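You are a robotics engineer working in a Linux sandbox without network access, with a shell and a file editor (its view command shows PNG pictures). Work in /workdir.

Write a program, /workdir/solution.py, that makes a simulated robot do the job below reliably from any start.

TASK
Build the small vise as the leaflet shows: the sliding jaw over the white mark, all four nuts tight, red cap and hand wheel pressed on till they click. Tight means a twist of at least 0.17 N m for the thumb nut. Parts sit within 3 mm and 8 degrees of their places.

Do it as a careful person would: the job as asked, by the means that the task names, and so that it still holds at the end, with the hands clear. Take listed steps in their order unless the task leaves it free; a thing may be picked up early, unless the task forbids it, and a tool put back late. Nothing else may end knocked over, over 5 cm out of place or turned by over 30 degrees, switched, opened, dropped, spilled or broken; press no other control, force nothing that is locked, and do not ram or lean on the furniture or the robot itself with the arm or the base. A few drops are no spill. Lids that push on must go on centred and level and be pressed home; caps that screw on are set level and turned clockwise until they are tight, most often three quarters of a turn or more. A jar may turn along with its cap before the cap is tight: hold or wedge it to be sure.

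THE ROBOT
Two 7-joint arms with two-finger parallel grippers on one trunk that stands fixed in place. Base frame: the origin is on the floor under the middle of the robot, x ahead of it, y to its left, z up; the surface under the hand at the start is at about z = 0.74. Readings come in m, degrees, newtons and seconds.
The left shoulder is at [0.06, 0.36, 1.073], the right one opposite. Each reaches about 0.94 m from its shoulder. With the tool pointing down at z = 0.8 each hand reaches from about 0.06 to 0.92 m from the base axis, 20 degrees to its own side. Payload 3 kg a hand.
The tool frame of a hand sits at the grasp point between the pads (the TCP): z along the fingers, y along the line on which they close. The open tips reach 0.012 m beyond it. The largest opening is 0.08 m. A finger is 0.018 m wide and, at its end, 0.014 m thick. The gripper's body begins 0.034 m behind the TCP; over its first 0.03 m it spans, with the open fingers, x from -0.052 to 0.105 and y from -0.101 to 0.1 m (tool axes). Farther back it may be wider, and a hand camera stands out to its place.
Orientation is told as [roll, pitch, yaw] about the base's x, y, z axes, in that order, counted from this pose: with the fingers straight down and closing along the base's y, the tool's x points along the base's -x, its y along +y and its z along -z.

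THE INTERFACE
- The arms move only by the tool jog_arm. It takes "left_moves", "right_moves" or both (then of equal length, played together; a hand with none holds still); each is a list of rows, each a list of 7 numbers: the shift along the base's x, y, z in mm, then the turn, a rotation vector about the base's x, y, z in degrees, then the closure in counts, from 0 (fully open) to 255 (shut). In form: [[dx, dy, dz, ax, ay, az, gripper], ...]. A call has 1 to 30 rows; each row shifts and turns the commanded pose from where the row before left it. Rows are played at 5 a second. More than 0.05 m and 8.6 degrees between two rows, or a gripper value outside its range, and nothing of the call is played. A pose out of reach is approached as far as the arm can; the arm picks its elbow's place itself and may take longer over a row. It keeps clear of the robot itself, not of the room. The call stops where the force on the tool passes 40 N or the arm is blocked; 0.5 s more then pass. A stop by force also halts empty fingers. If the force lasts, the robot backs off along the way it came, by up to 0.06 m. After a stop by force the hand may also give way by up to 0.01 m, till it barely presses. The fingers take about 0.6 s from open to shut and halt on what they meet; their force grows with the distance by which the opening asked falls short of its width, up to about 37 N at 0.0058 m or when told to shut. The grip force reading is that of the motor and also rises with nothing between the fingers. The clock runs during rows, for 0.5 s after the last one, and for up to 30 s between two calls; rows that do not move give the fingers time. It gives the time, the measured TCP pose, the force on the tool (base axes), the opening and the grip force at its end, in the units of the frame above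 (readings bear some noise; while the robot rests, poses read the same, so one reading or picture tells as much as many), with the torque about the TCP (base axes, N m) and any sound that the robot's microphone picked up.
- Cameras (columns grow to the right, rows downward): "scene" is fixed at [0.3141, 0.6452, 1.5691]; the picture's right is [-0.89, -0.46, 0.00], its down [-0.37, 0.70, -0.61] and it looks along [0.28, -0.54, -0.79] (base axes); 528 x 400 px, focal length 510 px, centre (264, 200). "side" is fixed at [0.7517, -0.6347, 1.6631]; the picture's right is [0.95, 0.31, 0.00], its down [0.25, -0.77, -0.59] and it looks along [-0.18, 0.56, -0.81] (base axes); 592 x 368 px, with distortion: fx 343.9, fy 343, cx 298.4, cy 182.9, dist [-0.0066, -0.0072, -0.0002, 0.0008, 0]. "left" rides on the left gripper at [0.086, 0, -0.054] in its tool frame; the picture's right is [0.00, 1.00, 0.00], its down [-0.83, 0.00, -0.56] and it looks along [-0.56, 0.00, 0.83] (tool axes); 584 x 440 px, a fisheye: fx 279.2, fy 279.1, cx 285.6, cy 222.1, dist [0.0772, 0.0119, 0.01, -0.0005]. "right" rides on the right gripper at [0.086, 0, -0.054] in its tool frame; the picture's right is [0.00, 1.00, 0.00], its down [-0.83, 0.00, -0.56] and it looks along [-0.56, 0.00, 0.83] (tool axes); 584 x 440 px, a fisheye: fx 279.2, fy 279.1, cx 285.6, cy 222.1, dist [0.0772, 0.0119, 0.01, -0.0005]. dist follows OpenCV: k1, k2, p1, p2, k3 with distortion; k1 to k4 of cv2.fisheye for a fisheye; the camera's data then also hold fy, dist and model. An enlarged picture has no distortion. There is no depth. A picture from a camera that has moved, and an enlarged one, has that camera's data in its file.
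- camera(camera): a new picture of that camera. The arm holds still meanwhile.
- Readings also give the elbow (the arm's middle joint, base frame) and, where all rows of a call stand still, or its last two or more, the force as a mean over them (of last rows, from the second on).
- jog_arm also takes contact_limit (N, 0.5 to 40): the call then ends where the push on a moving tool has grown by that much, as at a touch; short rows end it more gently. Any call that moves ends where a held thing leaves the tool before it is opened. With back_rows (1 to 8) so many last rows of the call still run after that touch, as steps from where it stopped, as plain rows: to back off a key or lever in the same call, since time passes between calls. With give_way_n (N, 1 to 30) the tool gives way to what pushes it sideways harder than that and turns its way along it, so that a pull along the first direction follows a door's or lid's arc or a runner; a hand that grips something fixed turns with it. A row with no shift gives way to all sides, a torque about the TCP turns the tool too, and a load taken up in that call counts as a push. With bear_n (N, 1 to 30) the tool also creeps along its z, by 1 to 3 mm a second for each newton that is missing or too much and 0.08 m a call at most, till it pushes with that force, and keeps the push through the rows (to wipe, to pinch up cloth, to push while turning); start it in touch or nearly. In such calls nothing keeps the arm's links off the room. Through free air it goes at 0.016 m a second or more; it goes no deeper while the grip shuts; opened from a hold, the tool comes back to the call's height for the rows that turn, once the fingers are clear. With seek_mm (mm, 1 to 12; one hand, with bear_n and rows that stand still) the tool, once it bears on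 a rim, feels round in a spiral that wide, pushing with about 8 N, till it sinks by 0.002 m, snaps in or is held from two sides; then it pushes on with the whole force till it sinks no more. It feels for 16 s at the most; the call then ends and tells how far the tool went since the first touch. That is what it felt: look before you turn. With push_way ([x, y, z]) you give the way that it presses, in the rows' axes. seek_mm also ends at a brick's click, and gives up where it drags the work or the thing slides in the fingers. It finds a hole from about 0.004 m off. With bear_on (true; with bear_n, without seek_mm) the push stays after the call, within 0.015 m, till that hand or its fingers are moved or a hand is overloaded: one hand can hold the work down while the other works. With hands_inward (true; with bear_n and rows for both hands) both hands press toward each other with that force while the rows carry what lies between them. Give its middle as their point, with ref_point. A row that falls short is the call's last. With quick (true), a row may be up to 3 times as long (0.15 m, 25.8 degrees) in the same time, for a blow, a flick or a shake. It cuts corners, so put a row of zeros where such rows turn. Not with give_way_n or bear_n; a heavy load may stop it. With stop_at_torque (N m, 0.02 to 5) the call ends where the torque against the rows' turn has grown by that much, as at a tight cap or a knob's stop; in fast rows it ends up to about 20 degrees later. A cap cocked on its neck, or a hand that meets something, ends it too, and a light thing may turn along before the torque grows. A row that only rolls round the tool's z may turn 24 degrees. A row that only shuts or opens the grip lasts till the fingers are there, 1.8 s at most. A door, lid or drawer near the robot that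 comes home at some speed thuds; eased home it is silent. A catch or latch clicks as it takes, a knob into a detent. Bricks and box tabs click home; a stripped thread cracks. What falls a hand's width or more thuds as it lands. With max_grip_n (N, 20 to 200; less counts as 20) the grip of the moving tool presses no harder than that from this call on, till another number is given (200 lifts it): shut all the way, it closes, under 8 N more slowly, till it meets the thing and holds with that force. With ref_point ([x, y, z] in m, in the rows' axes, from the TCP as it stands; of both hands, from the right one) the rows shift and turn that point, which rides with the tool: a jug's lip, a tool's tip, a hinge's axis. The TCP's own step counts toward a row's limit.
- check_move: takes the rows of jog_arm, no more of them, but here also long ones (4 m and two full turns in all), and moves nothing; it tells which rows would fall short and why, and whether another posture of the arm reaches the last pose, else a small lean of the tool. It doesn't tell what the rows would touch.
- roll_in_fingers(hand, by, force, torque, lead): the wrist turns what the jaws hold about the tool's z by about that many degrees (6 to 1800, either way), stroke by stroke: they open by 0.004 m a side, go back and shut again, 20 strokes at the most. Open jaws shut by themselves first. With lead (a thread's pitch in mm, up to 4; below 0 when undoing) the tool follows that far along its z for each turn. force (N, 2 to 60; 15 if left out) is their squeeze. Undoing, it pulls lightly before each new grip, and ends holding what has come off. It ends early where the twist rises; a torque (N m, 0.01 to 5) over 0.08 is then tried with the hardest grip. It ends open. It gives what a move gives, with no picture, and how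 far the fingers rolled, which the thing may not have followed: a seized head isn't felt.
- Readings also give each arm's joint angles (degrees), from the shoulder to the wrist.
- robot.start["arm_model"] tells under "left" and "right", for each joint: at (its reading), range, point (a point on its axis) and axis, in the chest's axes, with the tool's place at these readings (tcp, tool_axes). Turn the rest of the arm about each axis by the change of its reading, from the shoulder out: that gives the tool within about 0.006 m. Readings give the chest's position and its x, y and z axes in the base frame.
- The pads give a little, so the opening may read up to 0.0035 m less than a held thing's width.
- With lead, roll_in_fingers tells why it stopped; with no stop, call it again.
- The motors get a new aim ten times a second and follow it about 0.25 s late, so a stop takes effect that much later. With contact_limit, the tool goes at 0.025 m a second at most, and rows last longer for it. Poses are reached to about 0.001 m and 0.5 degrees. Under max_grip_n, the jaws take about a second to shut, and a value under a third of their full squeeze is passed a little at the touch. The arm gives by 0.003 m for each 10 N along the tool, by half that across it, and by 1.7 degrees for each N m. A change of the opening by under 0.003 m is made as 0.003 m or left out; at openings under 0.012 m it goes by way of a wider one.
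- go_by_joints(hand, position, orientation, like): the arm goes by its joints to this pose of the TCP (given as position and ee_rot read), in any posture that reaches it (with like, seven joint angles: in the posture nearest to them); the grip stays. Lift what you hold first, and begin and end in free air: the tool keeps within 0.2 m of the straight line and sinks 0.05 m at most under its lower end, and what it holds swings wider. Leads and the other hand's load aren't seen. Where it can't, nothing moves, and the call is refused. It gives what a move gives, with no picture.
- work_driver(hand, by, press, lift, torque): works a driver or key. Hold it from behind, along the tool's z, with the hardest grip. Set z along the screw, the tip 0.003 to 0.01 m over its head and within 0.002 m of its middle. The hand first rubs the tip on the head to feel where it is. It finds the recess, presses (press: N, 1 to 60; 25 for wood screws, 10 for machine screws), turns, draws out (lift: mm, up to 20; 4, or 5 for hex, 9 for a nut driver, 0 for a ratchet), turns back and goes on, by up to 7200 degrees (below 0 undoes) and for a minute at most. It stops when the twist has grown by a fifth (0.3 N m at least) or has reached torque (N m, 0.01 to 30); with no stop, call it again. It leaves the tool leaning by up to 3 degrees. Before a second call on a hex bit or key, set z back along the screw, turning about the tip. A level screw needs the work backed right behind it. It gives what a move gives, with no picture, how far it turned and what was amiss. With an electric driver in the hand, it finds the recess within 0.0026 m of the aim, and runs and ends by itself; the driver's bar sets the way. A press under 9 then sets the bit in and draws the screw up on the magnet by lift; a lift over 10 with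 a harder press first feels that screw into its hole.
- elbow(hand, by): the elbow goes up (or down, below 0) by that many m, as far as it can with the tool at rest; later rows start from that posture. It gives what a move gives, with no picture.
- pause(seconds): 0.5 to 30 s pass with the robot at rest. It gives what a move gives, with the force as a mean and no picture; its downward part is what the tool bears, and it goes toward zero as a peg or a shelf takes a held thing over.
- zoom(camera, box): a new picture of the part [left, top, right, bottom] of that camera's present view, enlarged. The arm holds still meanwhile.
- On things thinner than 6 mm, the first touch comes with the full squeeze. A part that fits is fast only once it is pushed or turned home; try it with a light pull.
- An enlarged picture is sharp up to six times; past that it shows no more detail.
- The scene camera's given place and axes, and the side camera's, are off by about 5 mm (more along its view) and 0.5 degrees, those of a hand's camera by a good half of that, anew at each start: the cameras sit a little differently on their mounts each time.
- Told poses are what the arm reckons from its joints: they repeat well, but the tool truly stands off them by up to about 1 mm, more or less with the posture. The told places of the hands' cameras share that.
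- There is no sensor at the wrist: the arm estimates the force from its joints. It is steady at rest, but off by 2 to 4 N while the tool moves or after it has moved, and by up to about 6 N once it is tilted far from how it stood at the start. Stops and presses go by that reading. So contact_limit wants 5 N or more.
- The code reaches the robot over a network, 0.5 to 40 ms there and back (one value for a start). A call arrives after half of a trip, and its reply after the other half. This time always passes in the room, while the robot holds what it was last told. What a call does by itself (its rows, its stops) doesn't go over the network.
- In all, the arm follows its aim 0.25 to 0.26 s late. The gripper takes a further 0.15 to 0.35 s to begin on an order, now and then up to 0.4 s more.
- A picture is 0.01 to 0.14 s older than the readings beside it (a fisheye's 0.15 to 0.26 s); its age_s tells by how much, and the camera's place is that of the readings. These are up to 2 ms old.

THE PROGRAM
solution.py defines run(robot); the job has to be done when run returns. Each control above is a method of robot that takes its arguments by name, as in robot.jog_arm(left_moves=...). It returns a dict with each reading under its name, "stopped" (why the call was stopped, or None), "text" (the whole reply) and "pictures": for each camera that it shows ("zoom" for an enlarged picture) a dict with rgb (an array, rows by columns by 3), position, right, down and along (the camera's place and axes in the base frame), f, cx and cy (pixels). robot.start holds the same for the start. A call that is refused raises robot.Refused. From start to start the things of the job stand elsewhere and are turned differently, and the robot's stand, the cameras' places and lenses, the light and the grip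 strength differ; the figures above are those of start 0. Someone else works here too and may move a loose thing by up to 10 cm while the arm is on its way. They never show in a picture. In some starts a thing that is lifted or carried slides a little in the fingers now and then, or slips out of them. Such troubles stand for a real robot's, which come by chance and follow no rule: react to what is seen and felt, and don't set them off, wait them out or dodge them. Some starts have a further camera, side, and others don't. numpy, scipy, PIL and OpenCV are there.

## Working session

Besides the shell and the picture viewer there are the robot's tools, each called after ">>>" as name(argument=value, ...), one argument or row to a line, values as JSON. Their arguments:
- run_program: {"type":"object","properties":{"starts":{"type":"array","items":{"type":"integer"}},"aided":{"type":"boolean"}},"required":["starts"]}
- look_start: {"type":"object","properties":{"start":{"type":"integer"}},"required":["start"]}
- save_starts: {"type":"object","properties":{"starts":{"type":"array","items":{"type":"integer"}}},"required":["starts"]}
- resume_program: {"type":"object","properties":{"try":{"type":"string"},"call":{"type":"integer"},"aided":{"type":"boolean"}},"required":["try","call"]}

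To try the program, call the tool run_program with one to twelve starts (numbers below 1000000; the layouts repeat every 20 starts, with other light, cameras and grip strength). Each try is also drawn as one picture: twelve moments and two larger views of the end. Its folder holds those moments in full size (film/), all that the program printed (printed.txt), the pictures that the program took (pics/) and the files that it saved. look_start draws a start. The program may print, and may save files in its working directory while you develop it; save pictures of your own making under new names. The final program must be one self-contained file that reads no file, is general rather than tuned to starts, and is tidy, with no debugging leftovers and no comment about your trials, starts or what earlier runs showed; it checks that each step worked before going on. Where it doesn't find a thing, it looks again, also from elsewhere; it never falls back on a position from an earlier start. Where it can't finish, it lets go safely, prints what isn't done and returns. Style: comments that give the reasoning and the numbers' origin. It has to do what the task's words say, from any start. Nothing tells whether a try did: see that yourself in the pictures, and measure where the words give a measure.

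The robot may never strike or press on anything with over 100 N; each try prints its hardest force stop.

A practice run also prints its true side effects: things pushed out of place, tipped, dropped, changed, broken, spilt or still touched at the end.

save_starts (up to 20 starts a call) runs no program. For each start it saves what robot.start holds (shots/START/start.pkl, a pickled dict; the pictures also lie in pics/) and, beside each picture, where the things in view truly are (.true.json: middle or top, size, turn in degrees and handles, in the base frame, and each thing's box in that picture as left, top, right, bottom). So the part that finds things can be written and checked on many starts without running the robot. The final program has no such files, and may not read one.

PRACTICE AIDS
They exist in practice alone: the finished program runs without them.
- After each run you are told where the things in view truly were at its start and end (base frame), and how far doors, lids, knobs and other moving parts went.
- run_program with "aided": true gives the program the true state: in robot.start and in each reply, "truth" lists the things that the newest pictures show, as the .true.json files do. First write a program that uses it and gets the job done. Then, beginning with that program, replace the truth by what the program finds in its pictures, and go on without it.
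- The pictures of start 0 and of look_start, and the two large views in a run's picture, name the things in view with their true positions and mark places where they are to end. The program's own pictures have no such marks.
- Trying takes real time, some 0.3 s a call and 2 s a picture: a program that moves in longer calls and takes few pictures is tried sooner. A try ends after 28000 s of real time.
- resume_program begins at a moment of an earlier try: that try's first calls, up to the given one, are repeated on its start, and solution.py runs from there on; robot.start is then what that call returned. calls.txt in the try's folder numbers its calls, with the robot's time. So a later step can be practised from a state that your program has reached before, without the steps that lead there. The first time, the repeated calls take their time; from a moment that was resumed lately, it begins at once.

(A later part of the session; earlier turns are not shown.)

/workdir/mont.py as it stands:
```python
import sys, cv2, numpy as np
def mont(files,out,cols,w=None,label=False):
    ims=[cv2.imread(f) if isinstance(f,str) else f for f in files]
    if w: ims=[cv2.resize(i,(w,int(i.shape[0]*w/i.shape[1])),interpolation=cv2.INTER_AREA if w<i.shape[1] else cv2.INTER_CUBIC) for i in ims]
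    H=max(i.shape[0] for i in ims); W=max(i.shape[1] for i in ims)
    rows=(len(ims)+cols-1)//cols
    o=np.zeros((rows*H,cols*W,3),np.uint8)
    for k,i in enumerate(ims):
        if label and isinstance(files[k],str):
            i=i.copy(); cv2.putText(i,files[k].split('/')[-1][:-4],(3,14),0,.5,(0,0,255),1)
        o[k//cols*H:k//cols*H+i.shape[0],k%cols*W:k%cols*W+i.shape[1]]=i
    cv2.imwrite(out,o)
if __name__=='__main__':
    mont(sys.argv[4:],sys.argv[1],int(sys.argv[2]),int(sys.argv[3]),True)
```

```bash
cd /workdir; cat runs/014_start11/log.txt | sed "s/err \[0. 0. 0.\] \[0. 0. 0.\]//; s/the commanded pose.*//" | cut -c1-260; python mont.py pics/m.png 5 320 runs/014_start11/d*.jpg
```

```text
   # 2 roll_in_fingers fingers rolled: 180.0 | strokes: 3  
rolled {'by': 180, 'force': 15, 'torque': 0.25, 'lead': 1.0} n 2 pos [589.8  31.1 809. ]  F [-1.   0.3  1.2] T [ 0.07 -0.07  0.06] gap 38.6 
   # 3 roll_in_fingers fingers rolled: 180.0 | strokes: 4  
rolled {'by': 180, 'force': 15, 'torque': 0.35, 'lead': 1.0} n 3 pos [589.5  30.9 809. ]  F [-0.7 -0.5  0. ] T [ 0.22  0.05 -0.08] gap 38.0 
   # 4 roll_in_fingers fingers rolled: 180.0 | strokes: 3  
rolled {'by': 180, 'force': 15, 'torque': 0.5, 'lead': 1.0} n 4 pos [589.4  30.8 809.2]  F [-0.8 -0.4  1. ] T [ 0.11  0.12 -0.13] gap 38.3 
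   # 5 roll_in_fingers fingers rolled: 180.0 | strokes: 3  
rolled {'by': 180, 'force': 15, 'torque': 0.8, 'lead': 1.0} n 5 pos [589.2  30.7 808.8]  F [-1.9  1.1  0.4] T [-0.06 -0.13 -0.16] gap 38.3 
real 129.5871856212616 675.5
strain [0.17 0.17]
reach True [0.01 0.   0.  ]
saddle seen [-0.93 -0.27  1.38] r[-0.05 -0.59  0.01] 0.76
at grasp n 14 pos [632. 288. 798.]  F [ 0.  -0.3  1.5] T [ 0.08  0.1  -0.19] gap 32.2 
gripped n 16 pos [632.1 287.9 798. ]  F [-0.1 -0.2  1.7] T [ 0.02  0.08 -0.19] gap 11.9 
lifted n 18 pos [631.9 287.9 833.1]  F [ 0.4 -0.4 -3.7] T [-0.04  0.   -0.2 ] gap 11.9 
reach True [0.16 0.12 0.15]
saddle bed moved [-0.02  0.76 -0.56] r[0.05 0.02 0.7 ] 0.85 in hand [-0.19  0.04  0.48] r[0.02 0.56 0.05] 0.66 rel [-0.54 -1.3  37.81] r[-0.27  0.68 -0.87]
near n 24 pos [524.4  31.9 841. ]  F [ 0.4 -0.4 -1.5] T [-0.14 -0.07 -0.09] gap 11.9 
saddle bed moved [-0.02 -0.16  0.06] r[ 0.04  0.03 -0.03] 0.84 in hand [ 0.03  0.01 -0.  ] r[ 0.03 -0.04  0.06] 0.64 rel [ 0.1  -0.35 28.36] r[-0.14 -0.29 -0.41]
nudged n 27 pos [524.7  32.  839.9]  F [ 1.2 -1.2 -1.1] T [ 0.02  0.05 -0.1 ] gap 11.9 
  off [ 0.08  0.03 27.26]
   # 28 jog_arm stopped in row 16 (left hand): the force on the tool changed by as much as was asked; 
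down n 29 pos [524.9  31.5 814.2]  F [ 0.6 -0.1 -2.9] T [-0.06  0.05 -0.06] gap 11.9 
  off [ 0.28 -0.47  1.56]
open n 31 pos [524.9  31.5 814.2]  F [ 0.6  0.7 -0.1] T [-0.18  0.03 -0.06] gap 24.1 
up n 32 pos [525.1  32.3 828.7] err [ 0.2  0.8 -0.5] [ 0.  0. -0.] F [ 0.9  0.  -0.6] T [-0.05  0.03 -0.28] gap 24.1 
saddle placed [ 0.54 -0.46  1.45] r[-0.07 -0.55 -0.27] 0.75 0.72
strain [  inf   inf   inf   inf 19.84 39.7 ]
reach True [0.02 0.84 1.29]
slide seen [-2.48  0.79  0.59] r[-0.05  0.19  0.2 ] 0.79
at grasp n 43 pos [363.  297.2 781.2]  F [-0.4  0.3  1.4] T [-0.08 -0.12 -0.25] gap 51.6 
gripped n 45 pos [362.9 297.2 781.1]  F [-0.6  0.1  1.4] T [ 0.02 -0.16 -0.28] gap 42.0 
lifted n 47 pos [369.4 297.2 815.6]  F [ 1.1 -0.2 -2.9] T [ 0.03  0.01 -0.18] gap 42.0 
reach True [0.9  6.93 8.28]
slide bed moved [-0.42 -0.07  0.13] r[0.   0.   0.02] 0.61 in hand [-0.85  0.04 -0.07] r[ 0.09 -0.2   0.2 ] 0.75 rel [ 0.01 -1.06 51.53] r[-0.68  0.48  0.06]
near n 53 pos [525.1  30.6 848.6]  F [ 0.3 -0.6 -1.4] T [ 0.16  0.06 -0.13] gap 42.0 
slide bed moved [ 0.33 -0.1  -0.22] r[-0.02 -0.02 -0.02] 0.57 in hand [-0.03 -0.01  0.01] r[ 0.05 -0.01  0.05] 0.75 rel [ 0.23  0.09 42.22] r[ 0.09 -0.37 -0.01]
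nudged n 56 pos [525.2  30.5 847.2]  F [-0.2 -0.3 -0.6] T [ 0.07  0.04 -0.16] gap 42.0 
  off [-0.02 -0.1  40.82]
   # 57 jog_arm stopped in row 25 (left hand): the force on the tool changed by as much as was asked; 
down n 58 pos [525.3  31.  806.9]  F [ 0.6  0.4 -0.6] T [-0.17  0.06 -0.14] gap 42.0 
  off [0.08 0.4  0.52]
open n 60 pos [525.3  31.  806.9]  F [ 0.7 -0.1 -0.2] T [-0.11  0.06 -0.13] gap 52.2 
up n 61 pos [525.   30.2 821.5] err [-0.3 -0.8 -0.4] [ 0. -0.  0.] F [2.2 0.4 0.3] T [-0.17  0.29 -0.25] gap 52.2 
slide placed [-0.   -0.43  0.36] r[-0.09 -0.23  0.21] 0.75 0.69
real 201.27254796028137 748.5
strain [  inf 22.9  28.42]
reach True [0.   2.17 4.83]
cap seen [-0.23  0.05  0.84] r[ 0.07 -0.45 -0.  ] 0.84
at grasp n 74 pos [ 313.3 -216.   754.5]  F [-1.2  1.9  1.9] T [-0.15 -0.06  0.18] gap 38.3 
gripped n 76 pos [ 313.3 -215.9  754.5]  F [-1.2  1.8  2. ] T [-0.13 -0.05  0.17] gap 20.6 
lifted n 78 pos [ 319.1 -215.8  789.1]  F [-1.8 -1.3  0.6] T [ 0.18 -0.01 -0.09] gap 20.6 
reach True [2.23 2.65 3.07]
cap bed moved [-0.73  0.1  -0.01] r[0.01 0.   0.03] 0.67 in hand [ 0.12 -0.05  0.03] r[-0.06 -0.7  -0.01] 0.6 rel [ 0.53 -1.17 21.71] r[ 0.13 -0.79 -0.11]
near n 84 pos [523.9  32.4 838.6]  F [-1.5 -0.6  0.2] T [ 0.05 -0.17  0.12] gap 20.6 
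cap bed moved [ 0.1  -0.11 -0.03] r[-0.02 -0.07 -0.21] 0.65 in hand [-0.04  0.02  0.06] r[0.04 0.06 0.01] 0.69 rel [-0.03  0.21 12.15] r[-0.26 -0.08  0.18]
  off [-0.18  0.3  11.05]
press n 89 pos [523.8  32.3 836.3] err [ 0.  -0.1  0.8] [0. 0. 0.] F [-0.8 -0.2  0.4] T [ 0.01 -0.13  0.04] gap 20.6 
  off [-0.18  0.2   9.85]
press n 91 pos [524.8  32.5 834.7] err [1.  0.1 1.2] [ 0.1  -0.2  -0.02] F [1.2 0.9 3.2] T [-0.02 -0.15  0.09] gap 20.6 
  off [0.82 0.4  8.25]
press n 93 pos [524.5  32.7 833.5] err [0.7 0.3 2. ] [ 0.  -0.2 -0.1] F [0.4 1.1 1.5] T [0.12 0.   0.03] gap 20.6 
  off [0.52 0.6  7.05]
press n 95 pos [523.8  32.7 830. ] err [0.  0.3 0.5] [ 0.  -0.1 -0. ] F [ 0.7 -0.4  1.1] T [ 0.03 -0.06  0.08] gap 20.6 
  off [-0.18  0.6   3.55]
press n 97 pos [524.   32.6 828.2] err [0.2 0.2 0.7] [ 0.  -0.1 -0. ] F [-0.5 -1.4  2.4] T [ 0.13 -0.12  0.06] gap 20.6 
  off [0.02 0.5  1.75]
press n 99 pos [524.3  32.5 827.9] err [0.5 0.1 2.4] [ 0.1  -0.2  -0.02] F [-0.1 -1.   6. ] T [-0.03 -0.17  0.  ] gap 20.6 
  off [0.32 0.4  1.45]
press n 101 pos [525.1  32.3 827.7] err [ 1.3 -0.1  4.2] [ 0.1  -0.2  -0.02] F [-0.7 -1.2 10.3] T [-0.15 -0.22 -0.02] gap 20.6 
  off [1.12 0.2  1.25]
press n 103 pos [525.5  32.7 827.6] err [1.7 0.3 6.1] [ 0.1  -0.3  -0.02] F [-2.7 -2.7 14.7] T [-0.17 -0.2  -0.04] gap 20.6 
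  off [1.52 0.6  1.15]
   # 105 pause heard: snap  
press n 105 pos [525.5  32.2 826.9] err [ 1.7 -0.2  7.4] [ 0.2  -0.3  -0.04] F [-1.8 -3.5 16.8] T [ 0.01  0.04 -0.16] gap 20.6 
  off [1.52 0.1  0.45]
press n 107 pos [525.4  32.2 826.9] err [ 1.6 -0.2  9.4] [ 0.1  -0.4  -0.12] F [-1.6 -5.8 21. ] T [-0.05  0.08 -0.17] gap 20.6 
  off [1.42 0.1  0.45]
press n 109 pos [525.5  32.2 826.8] err [ 1.7 -0.2 11.3] [ 0.  -0.4 -0.1] F [-3.1 -7.2 25.3] T [-0.11  0.08 -0.17] gap 20.6 
  off [1.52 0.1  0.35]
real 264.3296151161194 800.5
```

View /workdir/pics/m.png

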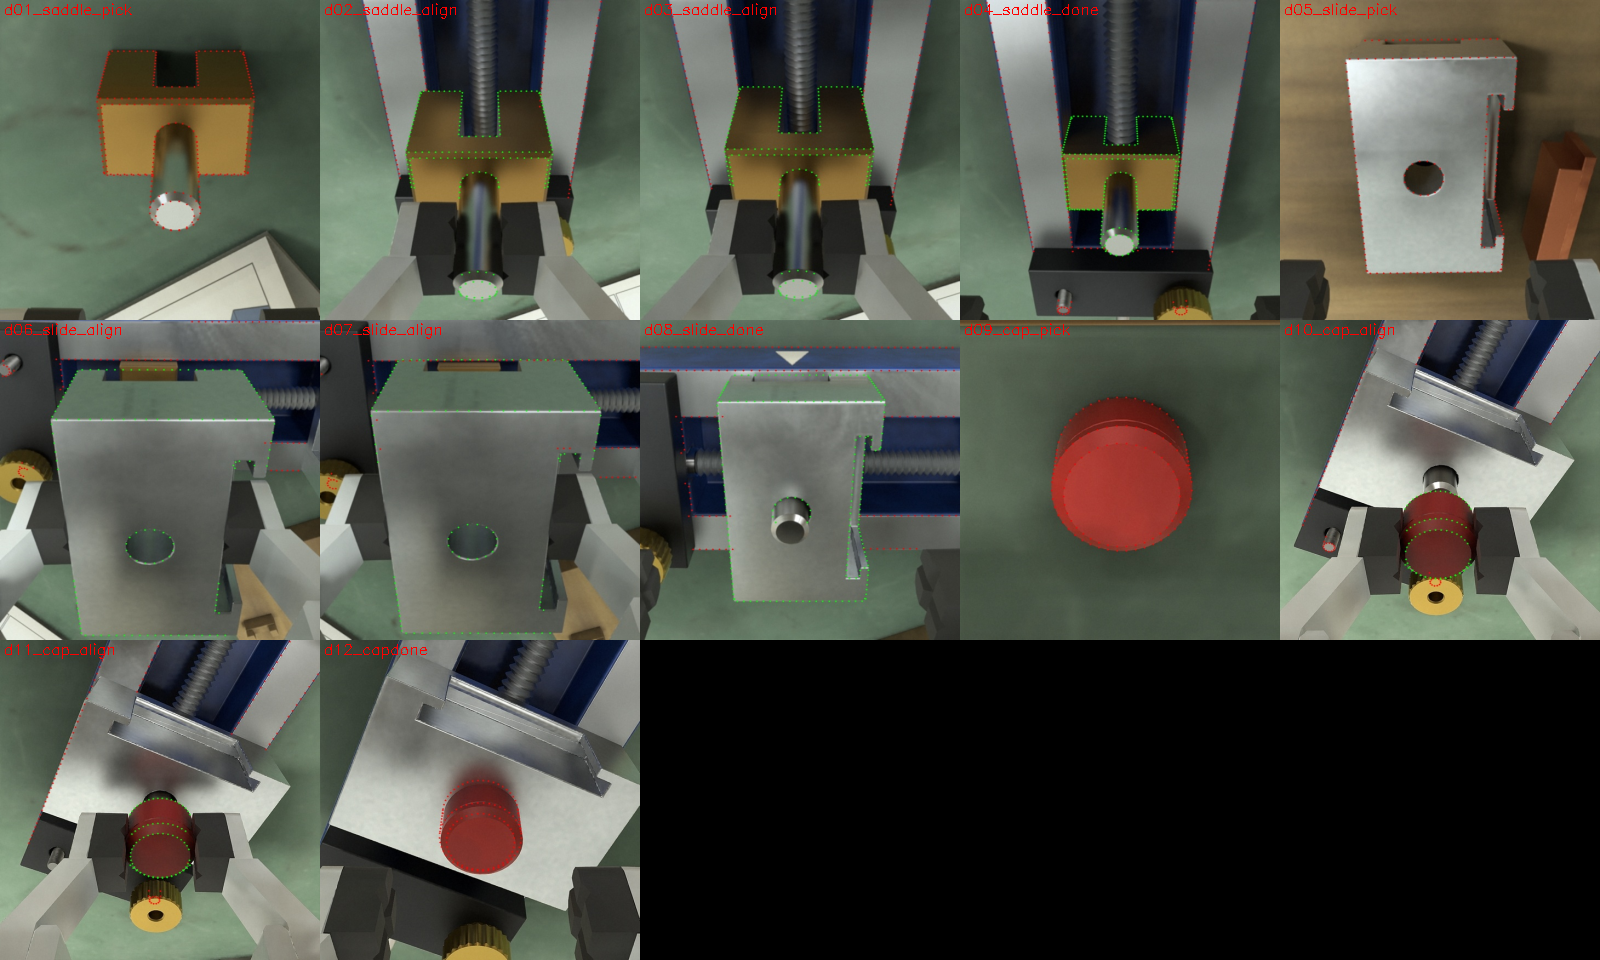

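```bash
cd /workdir; ls; ls src dev runs; cat build.py; wc -l src/* dev/*.py
```

```text
build.py
dev
mont.py
pics
runs
shots
solution.py
src
start0
tab.py
dev:
__pycache__
core.py
debug.py
e1.py
e2.py
e3.py
e4.py
elib.py
head.py
lib0.py
m1.py
m2.py
m3.py
m4.py
m5.py
m6.py
m7.py
measure.py
t1.py

runs:
002_start0
003_start5
004_start11
005_start11
006_start8
007_start11
008_start11
009_start11
010_start10
010_start12
010_start4
011_start11
012_start11
013_start11
014_start11

src:
00_head.py
10_geometry.py
20_shapes.py
30_vision.py
40_arm.py
import glob,sys
# usage: build.py [extra dev file appended]
parts=[open(f).read().strip('\n') for f in sorted(glob.glob('/workdir/src/*.py'))]
open('/workdir/dev/core.py','w').write('\n\n\n'.join(parts)+'\n')
parts+=[open(f).read() for f in sys.argv[1:]]
open('/workdir/solution.py','w').write('\n\n\n'.join(parts)+'\n')
    11 src/00_head.py
   207 src/10_geometry.py
   133 src/20_shapes.py
   168 src/30_vision.py
   152 src/40_arm.py
   679 dev/core.py
    27 dev/debug.py
    72 dev/e1.py
     5 dev/e2.py
    33 dev/e3.py
    33 dev/e4.py
    50 dev/elib.py
     5 dev/head.py
    42 dev/lib0.py
    12 dev/m1.py
    37 dev/m2.py
    16 dev/m3.py
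    19 dev/m4.py
    36 dev/m5.py
    37 dev/m6.py
    32 dev/m7.py
    95 dev/measure.py
    13 dev/t1.py
  1914 total
```

```bash
cd /workdir; cat src/00_head.py src/10_geometry.py src/20_shapes.py
```

```text
"""Builds the small vise in the order of its leaflet.

Every thing is found by fitting a model of its edges to pictures of the hand cameras.
"""
from dataclasses import dataclass, field
from functools import cached_property, lru_cache

import cv2
import numpy as np
from numpy.linalg import inv, norm
from scipy.spatial.transform import Rotation
# ---------------------------------------------------------------------------------------------
# Geometry. Lengths are in mm, angles in degrees, poses are 4 x 4 matrices.
# ---------------------------------------------------------------------------------------------

X, Y, Z = np.eye(3)


def frame(rot=None, at=(0, 0, 0)):
    pose = np.eye(4)
    if rot is not None:
        pose[:3, :3] = rot
    pose[:3, 3] = at
    return pose


def shift(x=0.0, y=0.0, z=0.0):
    return frame(None, (x, y, z))


def moved(pose, by):
    """The pose shifted along the base's axes."""
    return frame(pose[:3, :3], pose[:3, 3] + by)


def turn(vector):
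    return Rotation.from_rotvec(np.asarray(vector, float), degrees=True).as_matrix()


def turn_of(rot):
    return Rotation.from_matrix(rot).as_rotvec(degrees=True)


def unit(v):
    return v / (norm(v, axis=-1, keepdims=True) + 1e-12)


def angle(a, b):
    return float(np.degrees(np.arccos(np.clip(unit(a) @ unit(b), -1, 1))))


def wrap(degrees):
    return (degrees + 180) % 360 - 180


def swing(a, b):
    """The smallest turn that takes direction a to direction b."""
    axis = np.cross(a, b)
    if norm(axis) < 1e-9:
        axis = np.cross(a, X if abs(a[0]) < 0.9 else Y)
    return turn(unit(axis) * angle(a, b))


def heading(v):
    return float(np.degrees(np.arctan2(v[1], v[0])))


def place(pose, points):
    return np.asarray(points, float) @ pose[:3, :3].T + pose[:3, 3]


def unplace(pose, points):
    return (np.asarray(points, float) - pose[:3, 3]) @ pose[:3, :3]


def grid(*axes):
    return np.stack(np.meshgrid(*axes, indexing="ij"), -1).reshape(-1, len(axes))


def sphere(count):
    """Evenly spread directions (a Fibonacci spiral)."""
    k = np.arange(count) + 0.5
    z, a = 1 - 2 * k / count, k * np.pi * (3 - 5 ** 0.5)
    return np.c_[np.sqrt(1 - z * z) * np.cos(a), np.sqrt(1 - z * z) * np.sin(a), z]


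class Shape:
    """A rigid thing: boxes and upright rods for its bulk, lines and rings for what a camera sees."""

    def __init__(self, step=2.0):
        self.step = step                                      # between the points of an edge
        self.boxes, self.rods = np.zeros((0, 2, 3)), np.zeros((0, 5))
        self.points, self.tangents = np.zeros((0, 3)), np.zeros((0, 3))
        self.outlined = []                                    # rods whose flanks show as edges

    def box(self, x, y, z):
        self.boxes = np.r_[self.boxes, [np.sort([x, y, z]).T]]
        return self

    def rod(self, radius, z, at=(0, 0), outline=True):
        self.rods = np.r_[self.rods, [[*at, radius, *z]]]
        if outline:
            self.outlined.append((*at, radius, *z))
        return self

    def _spread(self, length):
        count = max(1, round(length / self.step))
        return (np.arange(count)[:, None] + 0.5) / count

    def line(self, *corners):
        for a, b in zip(np.array(corners[:-1], float), np.array(corners[1:], float)):
            points = a + self._spread(norm(b - a)) * (b - a)
            self.points = np.r_[self.points, points]
            self.tangents = np.r_[self.tangents, np.tile(unit(b - a), (len(points), 1))]
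        return self

    def loop(self, corners, z):
        return self.line(*[(x, y, z) for x, y in list(corners) + [corners[0]]])

    def uprights(self, corners, z):
        for x, y in corners:
            self.line((x, y, z[0]), (x, y, z[1]))
        return self

    def prism(self, corners, z):
        return self.loop(corners, z[0]).loop(corners, z[1]).uprights(corners, z)

    def ring(self, radius, z, at=(0, 0)):
        a = 2 * np.pi * self._spread(max(2 * np.pi * radius, 12 * self.step))
        self.points = np.r_[self.points, np.c_[radius * np.cos(a), radius * np.sin(a), 0 * a] + [*at, z]]
        self.tangents = np.r_[self.tangents, np.c_[-np.sin(a), np.cos(a), 0 * a]]
        return self

    def edges(self, eye):
        """Points and directions of the edges that show from eye (in the shape's own frame)."""
        points, tangents = [self.points], [self.tangents]
        for x, y, radius, z0, z1 in self.outlined:
            away = eye[:2] - (x, y)
            if norm(away) > 0.25 * norm(eye):                 # seen end-on, a flank is no edge
                z = z0 + self._spread(z1 - z0) * (z1 - z0)
                for side in (-1, 1):
                    a = np.arctan2(away[1], away[0]) + side * np.arccos(min(1, radius / norm(away)))
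                    points.append(np.c_[0 * z + x + radius * np.cos(a), 0 * z + y + radius * np.sin(a), z])
                    tangents.append(np.tile(Z, (len(z), 1)))
        points, tangents = np.vstack(points), np.vstack(tangents)
        shown = ~self.hides(points, eye, -0.25)
        shown &= np.abs(np.sum(unit(eye - points) * tangents, 1)) < 0.95
        return points[shown], tangents[shown]

    def hides(self, points, eye, grow):
        """Which points' lines of sight pass through the bulk, grown by so much."""
        ray = eye - points + 1e-9
        hidden = np.zeros(len(points), bool)
        if len(self.boxes):
            a = (self.boxes[:, None, 0] - grow - points) / ray
            b = (self.boxes[:, None, 1] + grow - points) / ray
            first, last = np.minimum(a, b).max(2), np.maximum(a, b).min(2)
            hidden |= (np.maximum(first, 0) < np.minimum(last, 1)).any(0)
        if len(self.rods):
            off = points[:, :2] - self.rods[:, None, :2]
            qa, qb = np.sum(ray[:, :2] ** 2, 1), np.sum(off * ray[:, :2], 2)
            root = qb ** 2 - qa * (np.sum(off ** 2, 2) - (self.rods[:, 2:3] + grow) ** 2)
            root = np.sqrt(np.maximum(root, 0))
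            a = (self.rods[:, 3:4] - grow - points[:, 2]) / ray[:, 2]
            b = (self.rods[:, 4:5] + grow - points[:, 2]) / ray[:, 2]
            first = np.maximum(np.maximum((-qb - root) / qa, np.minimum(a, b)), 0)
            hidden |= (first < np.minimum(np.minimum((-qb + root) / qa, np.maximum(a, b)), 1)).any(0)
        return hidden

    def distance(self, points):
        """Signed distance of points from the bulk."""
        best = np.full(len(points), np.inf)
        for low, high in self.boxes:
            d = np.maximum(low - points, points - high)
            best = np.minimum(best, norm(np.maximum(d, 0), axis=1) + np.minimum(d.max(1), 0))
        for x, y, radius, z0, z1 in self.rods:
            a = np.hypot(points[:, 0] - x, points[:, 1] - y) - radius
            b = np.maximum(z0 - points[:, 2], points[:, 2] - z1)
            best = np.minimum(best, np.hypot(np.maximum(a, 0), np.maximum(b, 0)) + np.minimum(np.maximum(a, b), 0))
        return best

    def surface(self, step):
        """Points about so far apart all over the bulk's outside."""
        def ticks(a, b):
            return np.linspace(a, b, int(np.ceil((b - a) / step)) + 1)

        points = [grid(*[ticks(a, b) for a, b in box.T]) for box in self.boxes]
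        for x, y, radius, z0, z1 in self.rods:
            for r in ticks(0, radius):
                a, z = grid(np.linspace(0, 2 * np.pi, 4 * int(1 + 1.6 * r / step), endpoint=False), ticks(z0, z1)).T
                points.append(np.c_[x + r * np.cos(a), y + r * np.sin(a), z])
        points = np.unique(np.vstack(points).round(3), axis=0)
        return points[self.distance(points) > -0.01]

    @cached_property
    def skin(self):
        return self.surface(2 * self.step) if len(self.boxes) + len(self.rods) else self.points

    @cached_property
    def middle(self):
        return (self.skin.min(0) + self.skin.max(0)) / 2

    @cached_property
    def corners(self):
        return grid(*np.c_[self.skin.min(0), self.skin.max(0)])

    @cached_property
    def radius(self):
        return norm(self.skin - self.middle, axis=1).max()


def oblong(x, y):
    return [(-x, -y), (x, -y), (x, y), (-x, y)]


def mirrored(half):
    """A closed outline from its half on the +y side."""
    return list(half) + [(x, -y) for x, y in half[::-1]]
# ---------------------------------------------------------------------------------------------
# The things' shapes. Their sizes were measured in close-up pictures, to about 0.2 mm.
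# ---------------------------------------------------------------------------------------------

TABLE = 740.0        # the top's height, as the task tells it
BOARD = 16.0         # the boards' thickness
WAYS = 42.0          # the bed's top above the table
STUD_X, STUD_Y = 84.0, 26.0
SEAT = 23.0          # the floor of the spindle's two seats


def bed_shape():
    """Origin under its middle, x towards the short studs."""
    top, floor = 41.3, 12.2
    s = Shape(3.0).box((-100, 100), (-42, 42), (0, floor)).box((-100, -82.5), (-42, 42), (0, top))
    s.box((-100, -66.4), (-42, 42), (0, SEAT)).box((67.1, 100), (-42, 42), (0, SEAT))
    s.loop(oblong(100, 41.8), 1.5).uprights(oblong(100, 41.8), (1.5, top))
    for k in (-1, 1):
        s.box((-100, 100), (22 * k, 42 * k), (0, top)).box((67.1, 100), (11.3 * k, 42 * k), (0, top))
        for x in ((-100, -66.4), (67.1, 78.6), (88.7, 100)):
            s.box(x, (7.1 * k, 42 * k), (0, top))
        s.loop([(-99.8, 23.1 * k), (99.8, 23.1 * k), (99.8, 41.2 * k), (-99.8, 41.2 * k)], WAYS)
        for rim in ([(-100, 23), (-100, 0)], [(-66.4, 22), (-66.4, 7.1), (-82.5, 7.1), (-82.5, 0)],
                    [(67.1, 22), (67.1, 7.1), (78.6, 7.1), (78.6, 11.3), (88.7, 11.3), (88.7, 7.1),
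                     (100, 7.1), (100, 23)]):
            s.line(*[(x, y * k, top) for x, y in rim])
        for x, tip in ((-STUD_X, 79), (STUD_X, 63)):
            s.rod(2.9, (top, tip - 0.6), (x, STUD_Y * k)).ring(2.5, tip, (x, STUD_Y * k))
    return s


def spindle_shape():
    """Origin in the collar, z towards the stub."""
    s = Shape(2.5).rod(6, (-163, -147)).rod(6, (-147, -19)).rod(6, (-19, 29))
    s.rod(10, (-4, 4)).rod(3.9, (29, 47.5))
    for radius, z in ((6, -163), (6, -147), (6, -19), (10, -4), (10, 4), (6, 29), (3.9, 47.5)):
        s.ring(radius, z)
    return s


def jaw_shape(back, front, holes, bore):
    """Origin under the holes, x towards the T-slot, which is 8 deep behind lips of 3."""
    s = Shape(2.5).box((back, front - 8), (-40, 40), (0, 30)).box((back, front), (-40, 40), (0, 6))
    corners = mirrored([(back, 40), (front, 40)])
    s.loop(corners, 0).uprights(corners, (0, 30))
    s.loop(mirrored([(back, 40), (front, 40), (front, 23.7), (front - 3, 23.7), (front - 3, 28.6),
                     (front - 8, 28.6)]), 30)
    s.line((front, -23.7, 30), (front, -23.7, 6), (front, 23.7, 6), (front, 23.7, 30))
    for k in (-1, 1):
        s.box((back, front), (28.6 * k, 40 * k), (0, 30)).box((front - 3, front), (23.7 * k, 40 * k), (0, 30))
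    for y in holes:
        s.ring(bore, 30, (0, y)).ring(bore, 0, (0, y))
    return s


def keep_shape():
    s = Shape(2.5).box((-16, 16), (-40, 40), (0, 14)).prism(oblong(15.9, 40), (0, 14))
    for y in (-STUD_Y, STUD_Y):
        s.ring(3.8, 14, (0, y)).ring(3.8, 0, (0, y))
    return s


def saddle_shape():
    """Origin under the post, its slot along x."""
    s = Shape(2.0).box((-13, 13), (-21.5, 21.5), (25.5, 32.4)).box((-11.8, 11.8), (-20.3, 20.3), (25.5, 33.6))
    s.rod(6, (33.6, 64.5)).ring(6, 33.6).ring(6, 64.5).ring(4.5, 66)
    s.loop(oblong(13, 21.5), 32.4).loop(oblong(11.8, 20.3), 33.6)
    for k in (-1, 1):
        s.box((-13, 13), (6.4 * k, 21.5 * k), (0, 32.4)).line((-13, 21.5 * k, 0.8), (13, 21.5 * k, 0.8))
        s.line(*[(13 * k, y, z) for y, z in ((-21.5, 32.4), (-21.5, 0.8), (-6.4, 0.8), (-6.4, 25.5),
                                             (6.4, 25.5), (6.4, 0.8), (21.5, 0.8), (21.5, 32.4))])
    return s


def face_shape():
    """Origin under the back of the flange, x towards the side that grips."""
    s = Shape(2.0).box((0, 3.5), (-28, 28), (0, 24)).box((0, 11.9), (-23, 23), (0, 24))
    return s.prism(mirrored([(0, 28), (3.5, 28), (3.5, 23), (11.9, 23)]), (0, 24))


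def nut_shape():
    """Origin under the hub."""
    s = Shape(1.5).rod(12, (5, 15)).rod(7.4, (0, 5))
    for radius, z in ((12, 15), (12, 5), (7.4, 5), (7.4, 0), (4.05, 15), (4.05, 0)):
        s.ring(radius, z)
    return s


def cap_shape():
    """Origin in its mouth."""
    s = Shape(1.5).rod(11, (0, 12)).rod(9, (0, 14), outline=False)
    return s.ring(11, 0).ring(11, 12).ring(9, 14).ring(6.5, 0)


def wheel_shape():
    """Origin in the mouth of the hub."""
    s = Shape(2.5).rod(26.7, (13.5, 24.5)).rod(25.2, (12, 26), outline=False).rod(9.5, (0, 12))
    for radius, z in ((26.7, 13.5), (26.7, 24.5), (25.2, 12), (25.2, 26), (9.5, 0), (9.5, 12), (5, 0), (9, 26)):
        s.ring(radius, z)
    return s


def board_shape(x, y):
    return Shape(5.0).box((-x, x), (-y, y), (0, BOARD)).prism(oblong(x, y), (0, BOARD))


@lru_cache(maxsize=None)
def hand_shape(gap, whole=True):
    """The hand in its tool frame, from the task's figures and side views of it.

    Less than whole, it is just what the hand's own camera sees."""
    s = Shape(4.0).box((-20, 20), (-102, 102), (-100, -34))
    for k in (-1, 1):
        for width, thick, z in ((9.2, 14.5, (-7, 12)), (10, 19, (-15, -7)), (10.5, 23, (-23, -15)),
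                                (10.5, 27, (-34, -23))):
            s.box((-width, width), (k * gap / 2, k * (gap / 2 + thick)), z)
    if whole:
        s.box((-52, -20), (-17, 17), (-100, -47)).box((66, 106), (-22, 22), (-100, -47))
        s.box((-32, 90), (-32, 32), (-125, -70)).box((-45, 45), (-90, 90), (-170, -100))
        s.rod(95, (-300, -170))
    return s


def finger_edges(gap):
    """The lines of the fingers and of the hand's body that show well in its camera."""
    s = Shape(1.0).line((18, -45, -36.1), (18, 45, -36.1))
    for a, b in (((9.55, 1.5, 8.67), (9.71, 13.0, 8.75)), ((9.55, 9.46, 7.5), (9.67, 9.41, -6.0)),
                 ((8.5, 8.05, -6.83), (-6.0, 7.99, -6.91)), ((-7.07, 7.3, -6.97), (-6.98, 1.0, -6.83)),
                 ((9.33, 14.44, 7.0), (9.6, 14.39, -6.0)), ((9.77, 14.0, -6.88), (9.9, 10.0, -6.97)),
                 ((-8.32, 8.86, -8.32), (-9.49, 16.43, -21.38))):
        for k in (-1, 1):
            s.line(*[(x, k * (y + gap / 2), z) for x, y, z in (a, b)])
    return s
```

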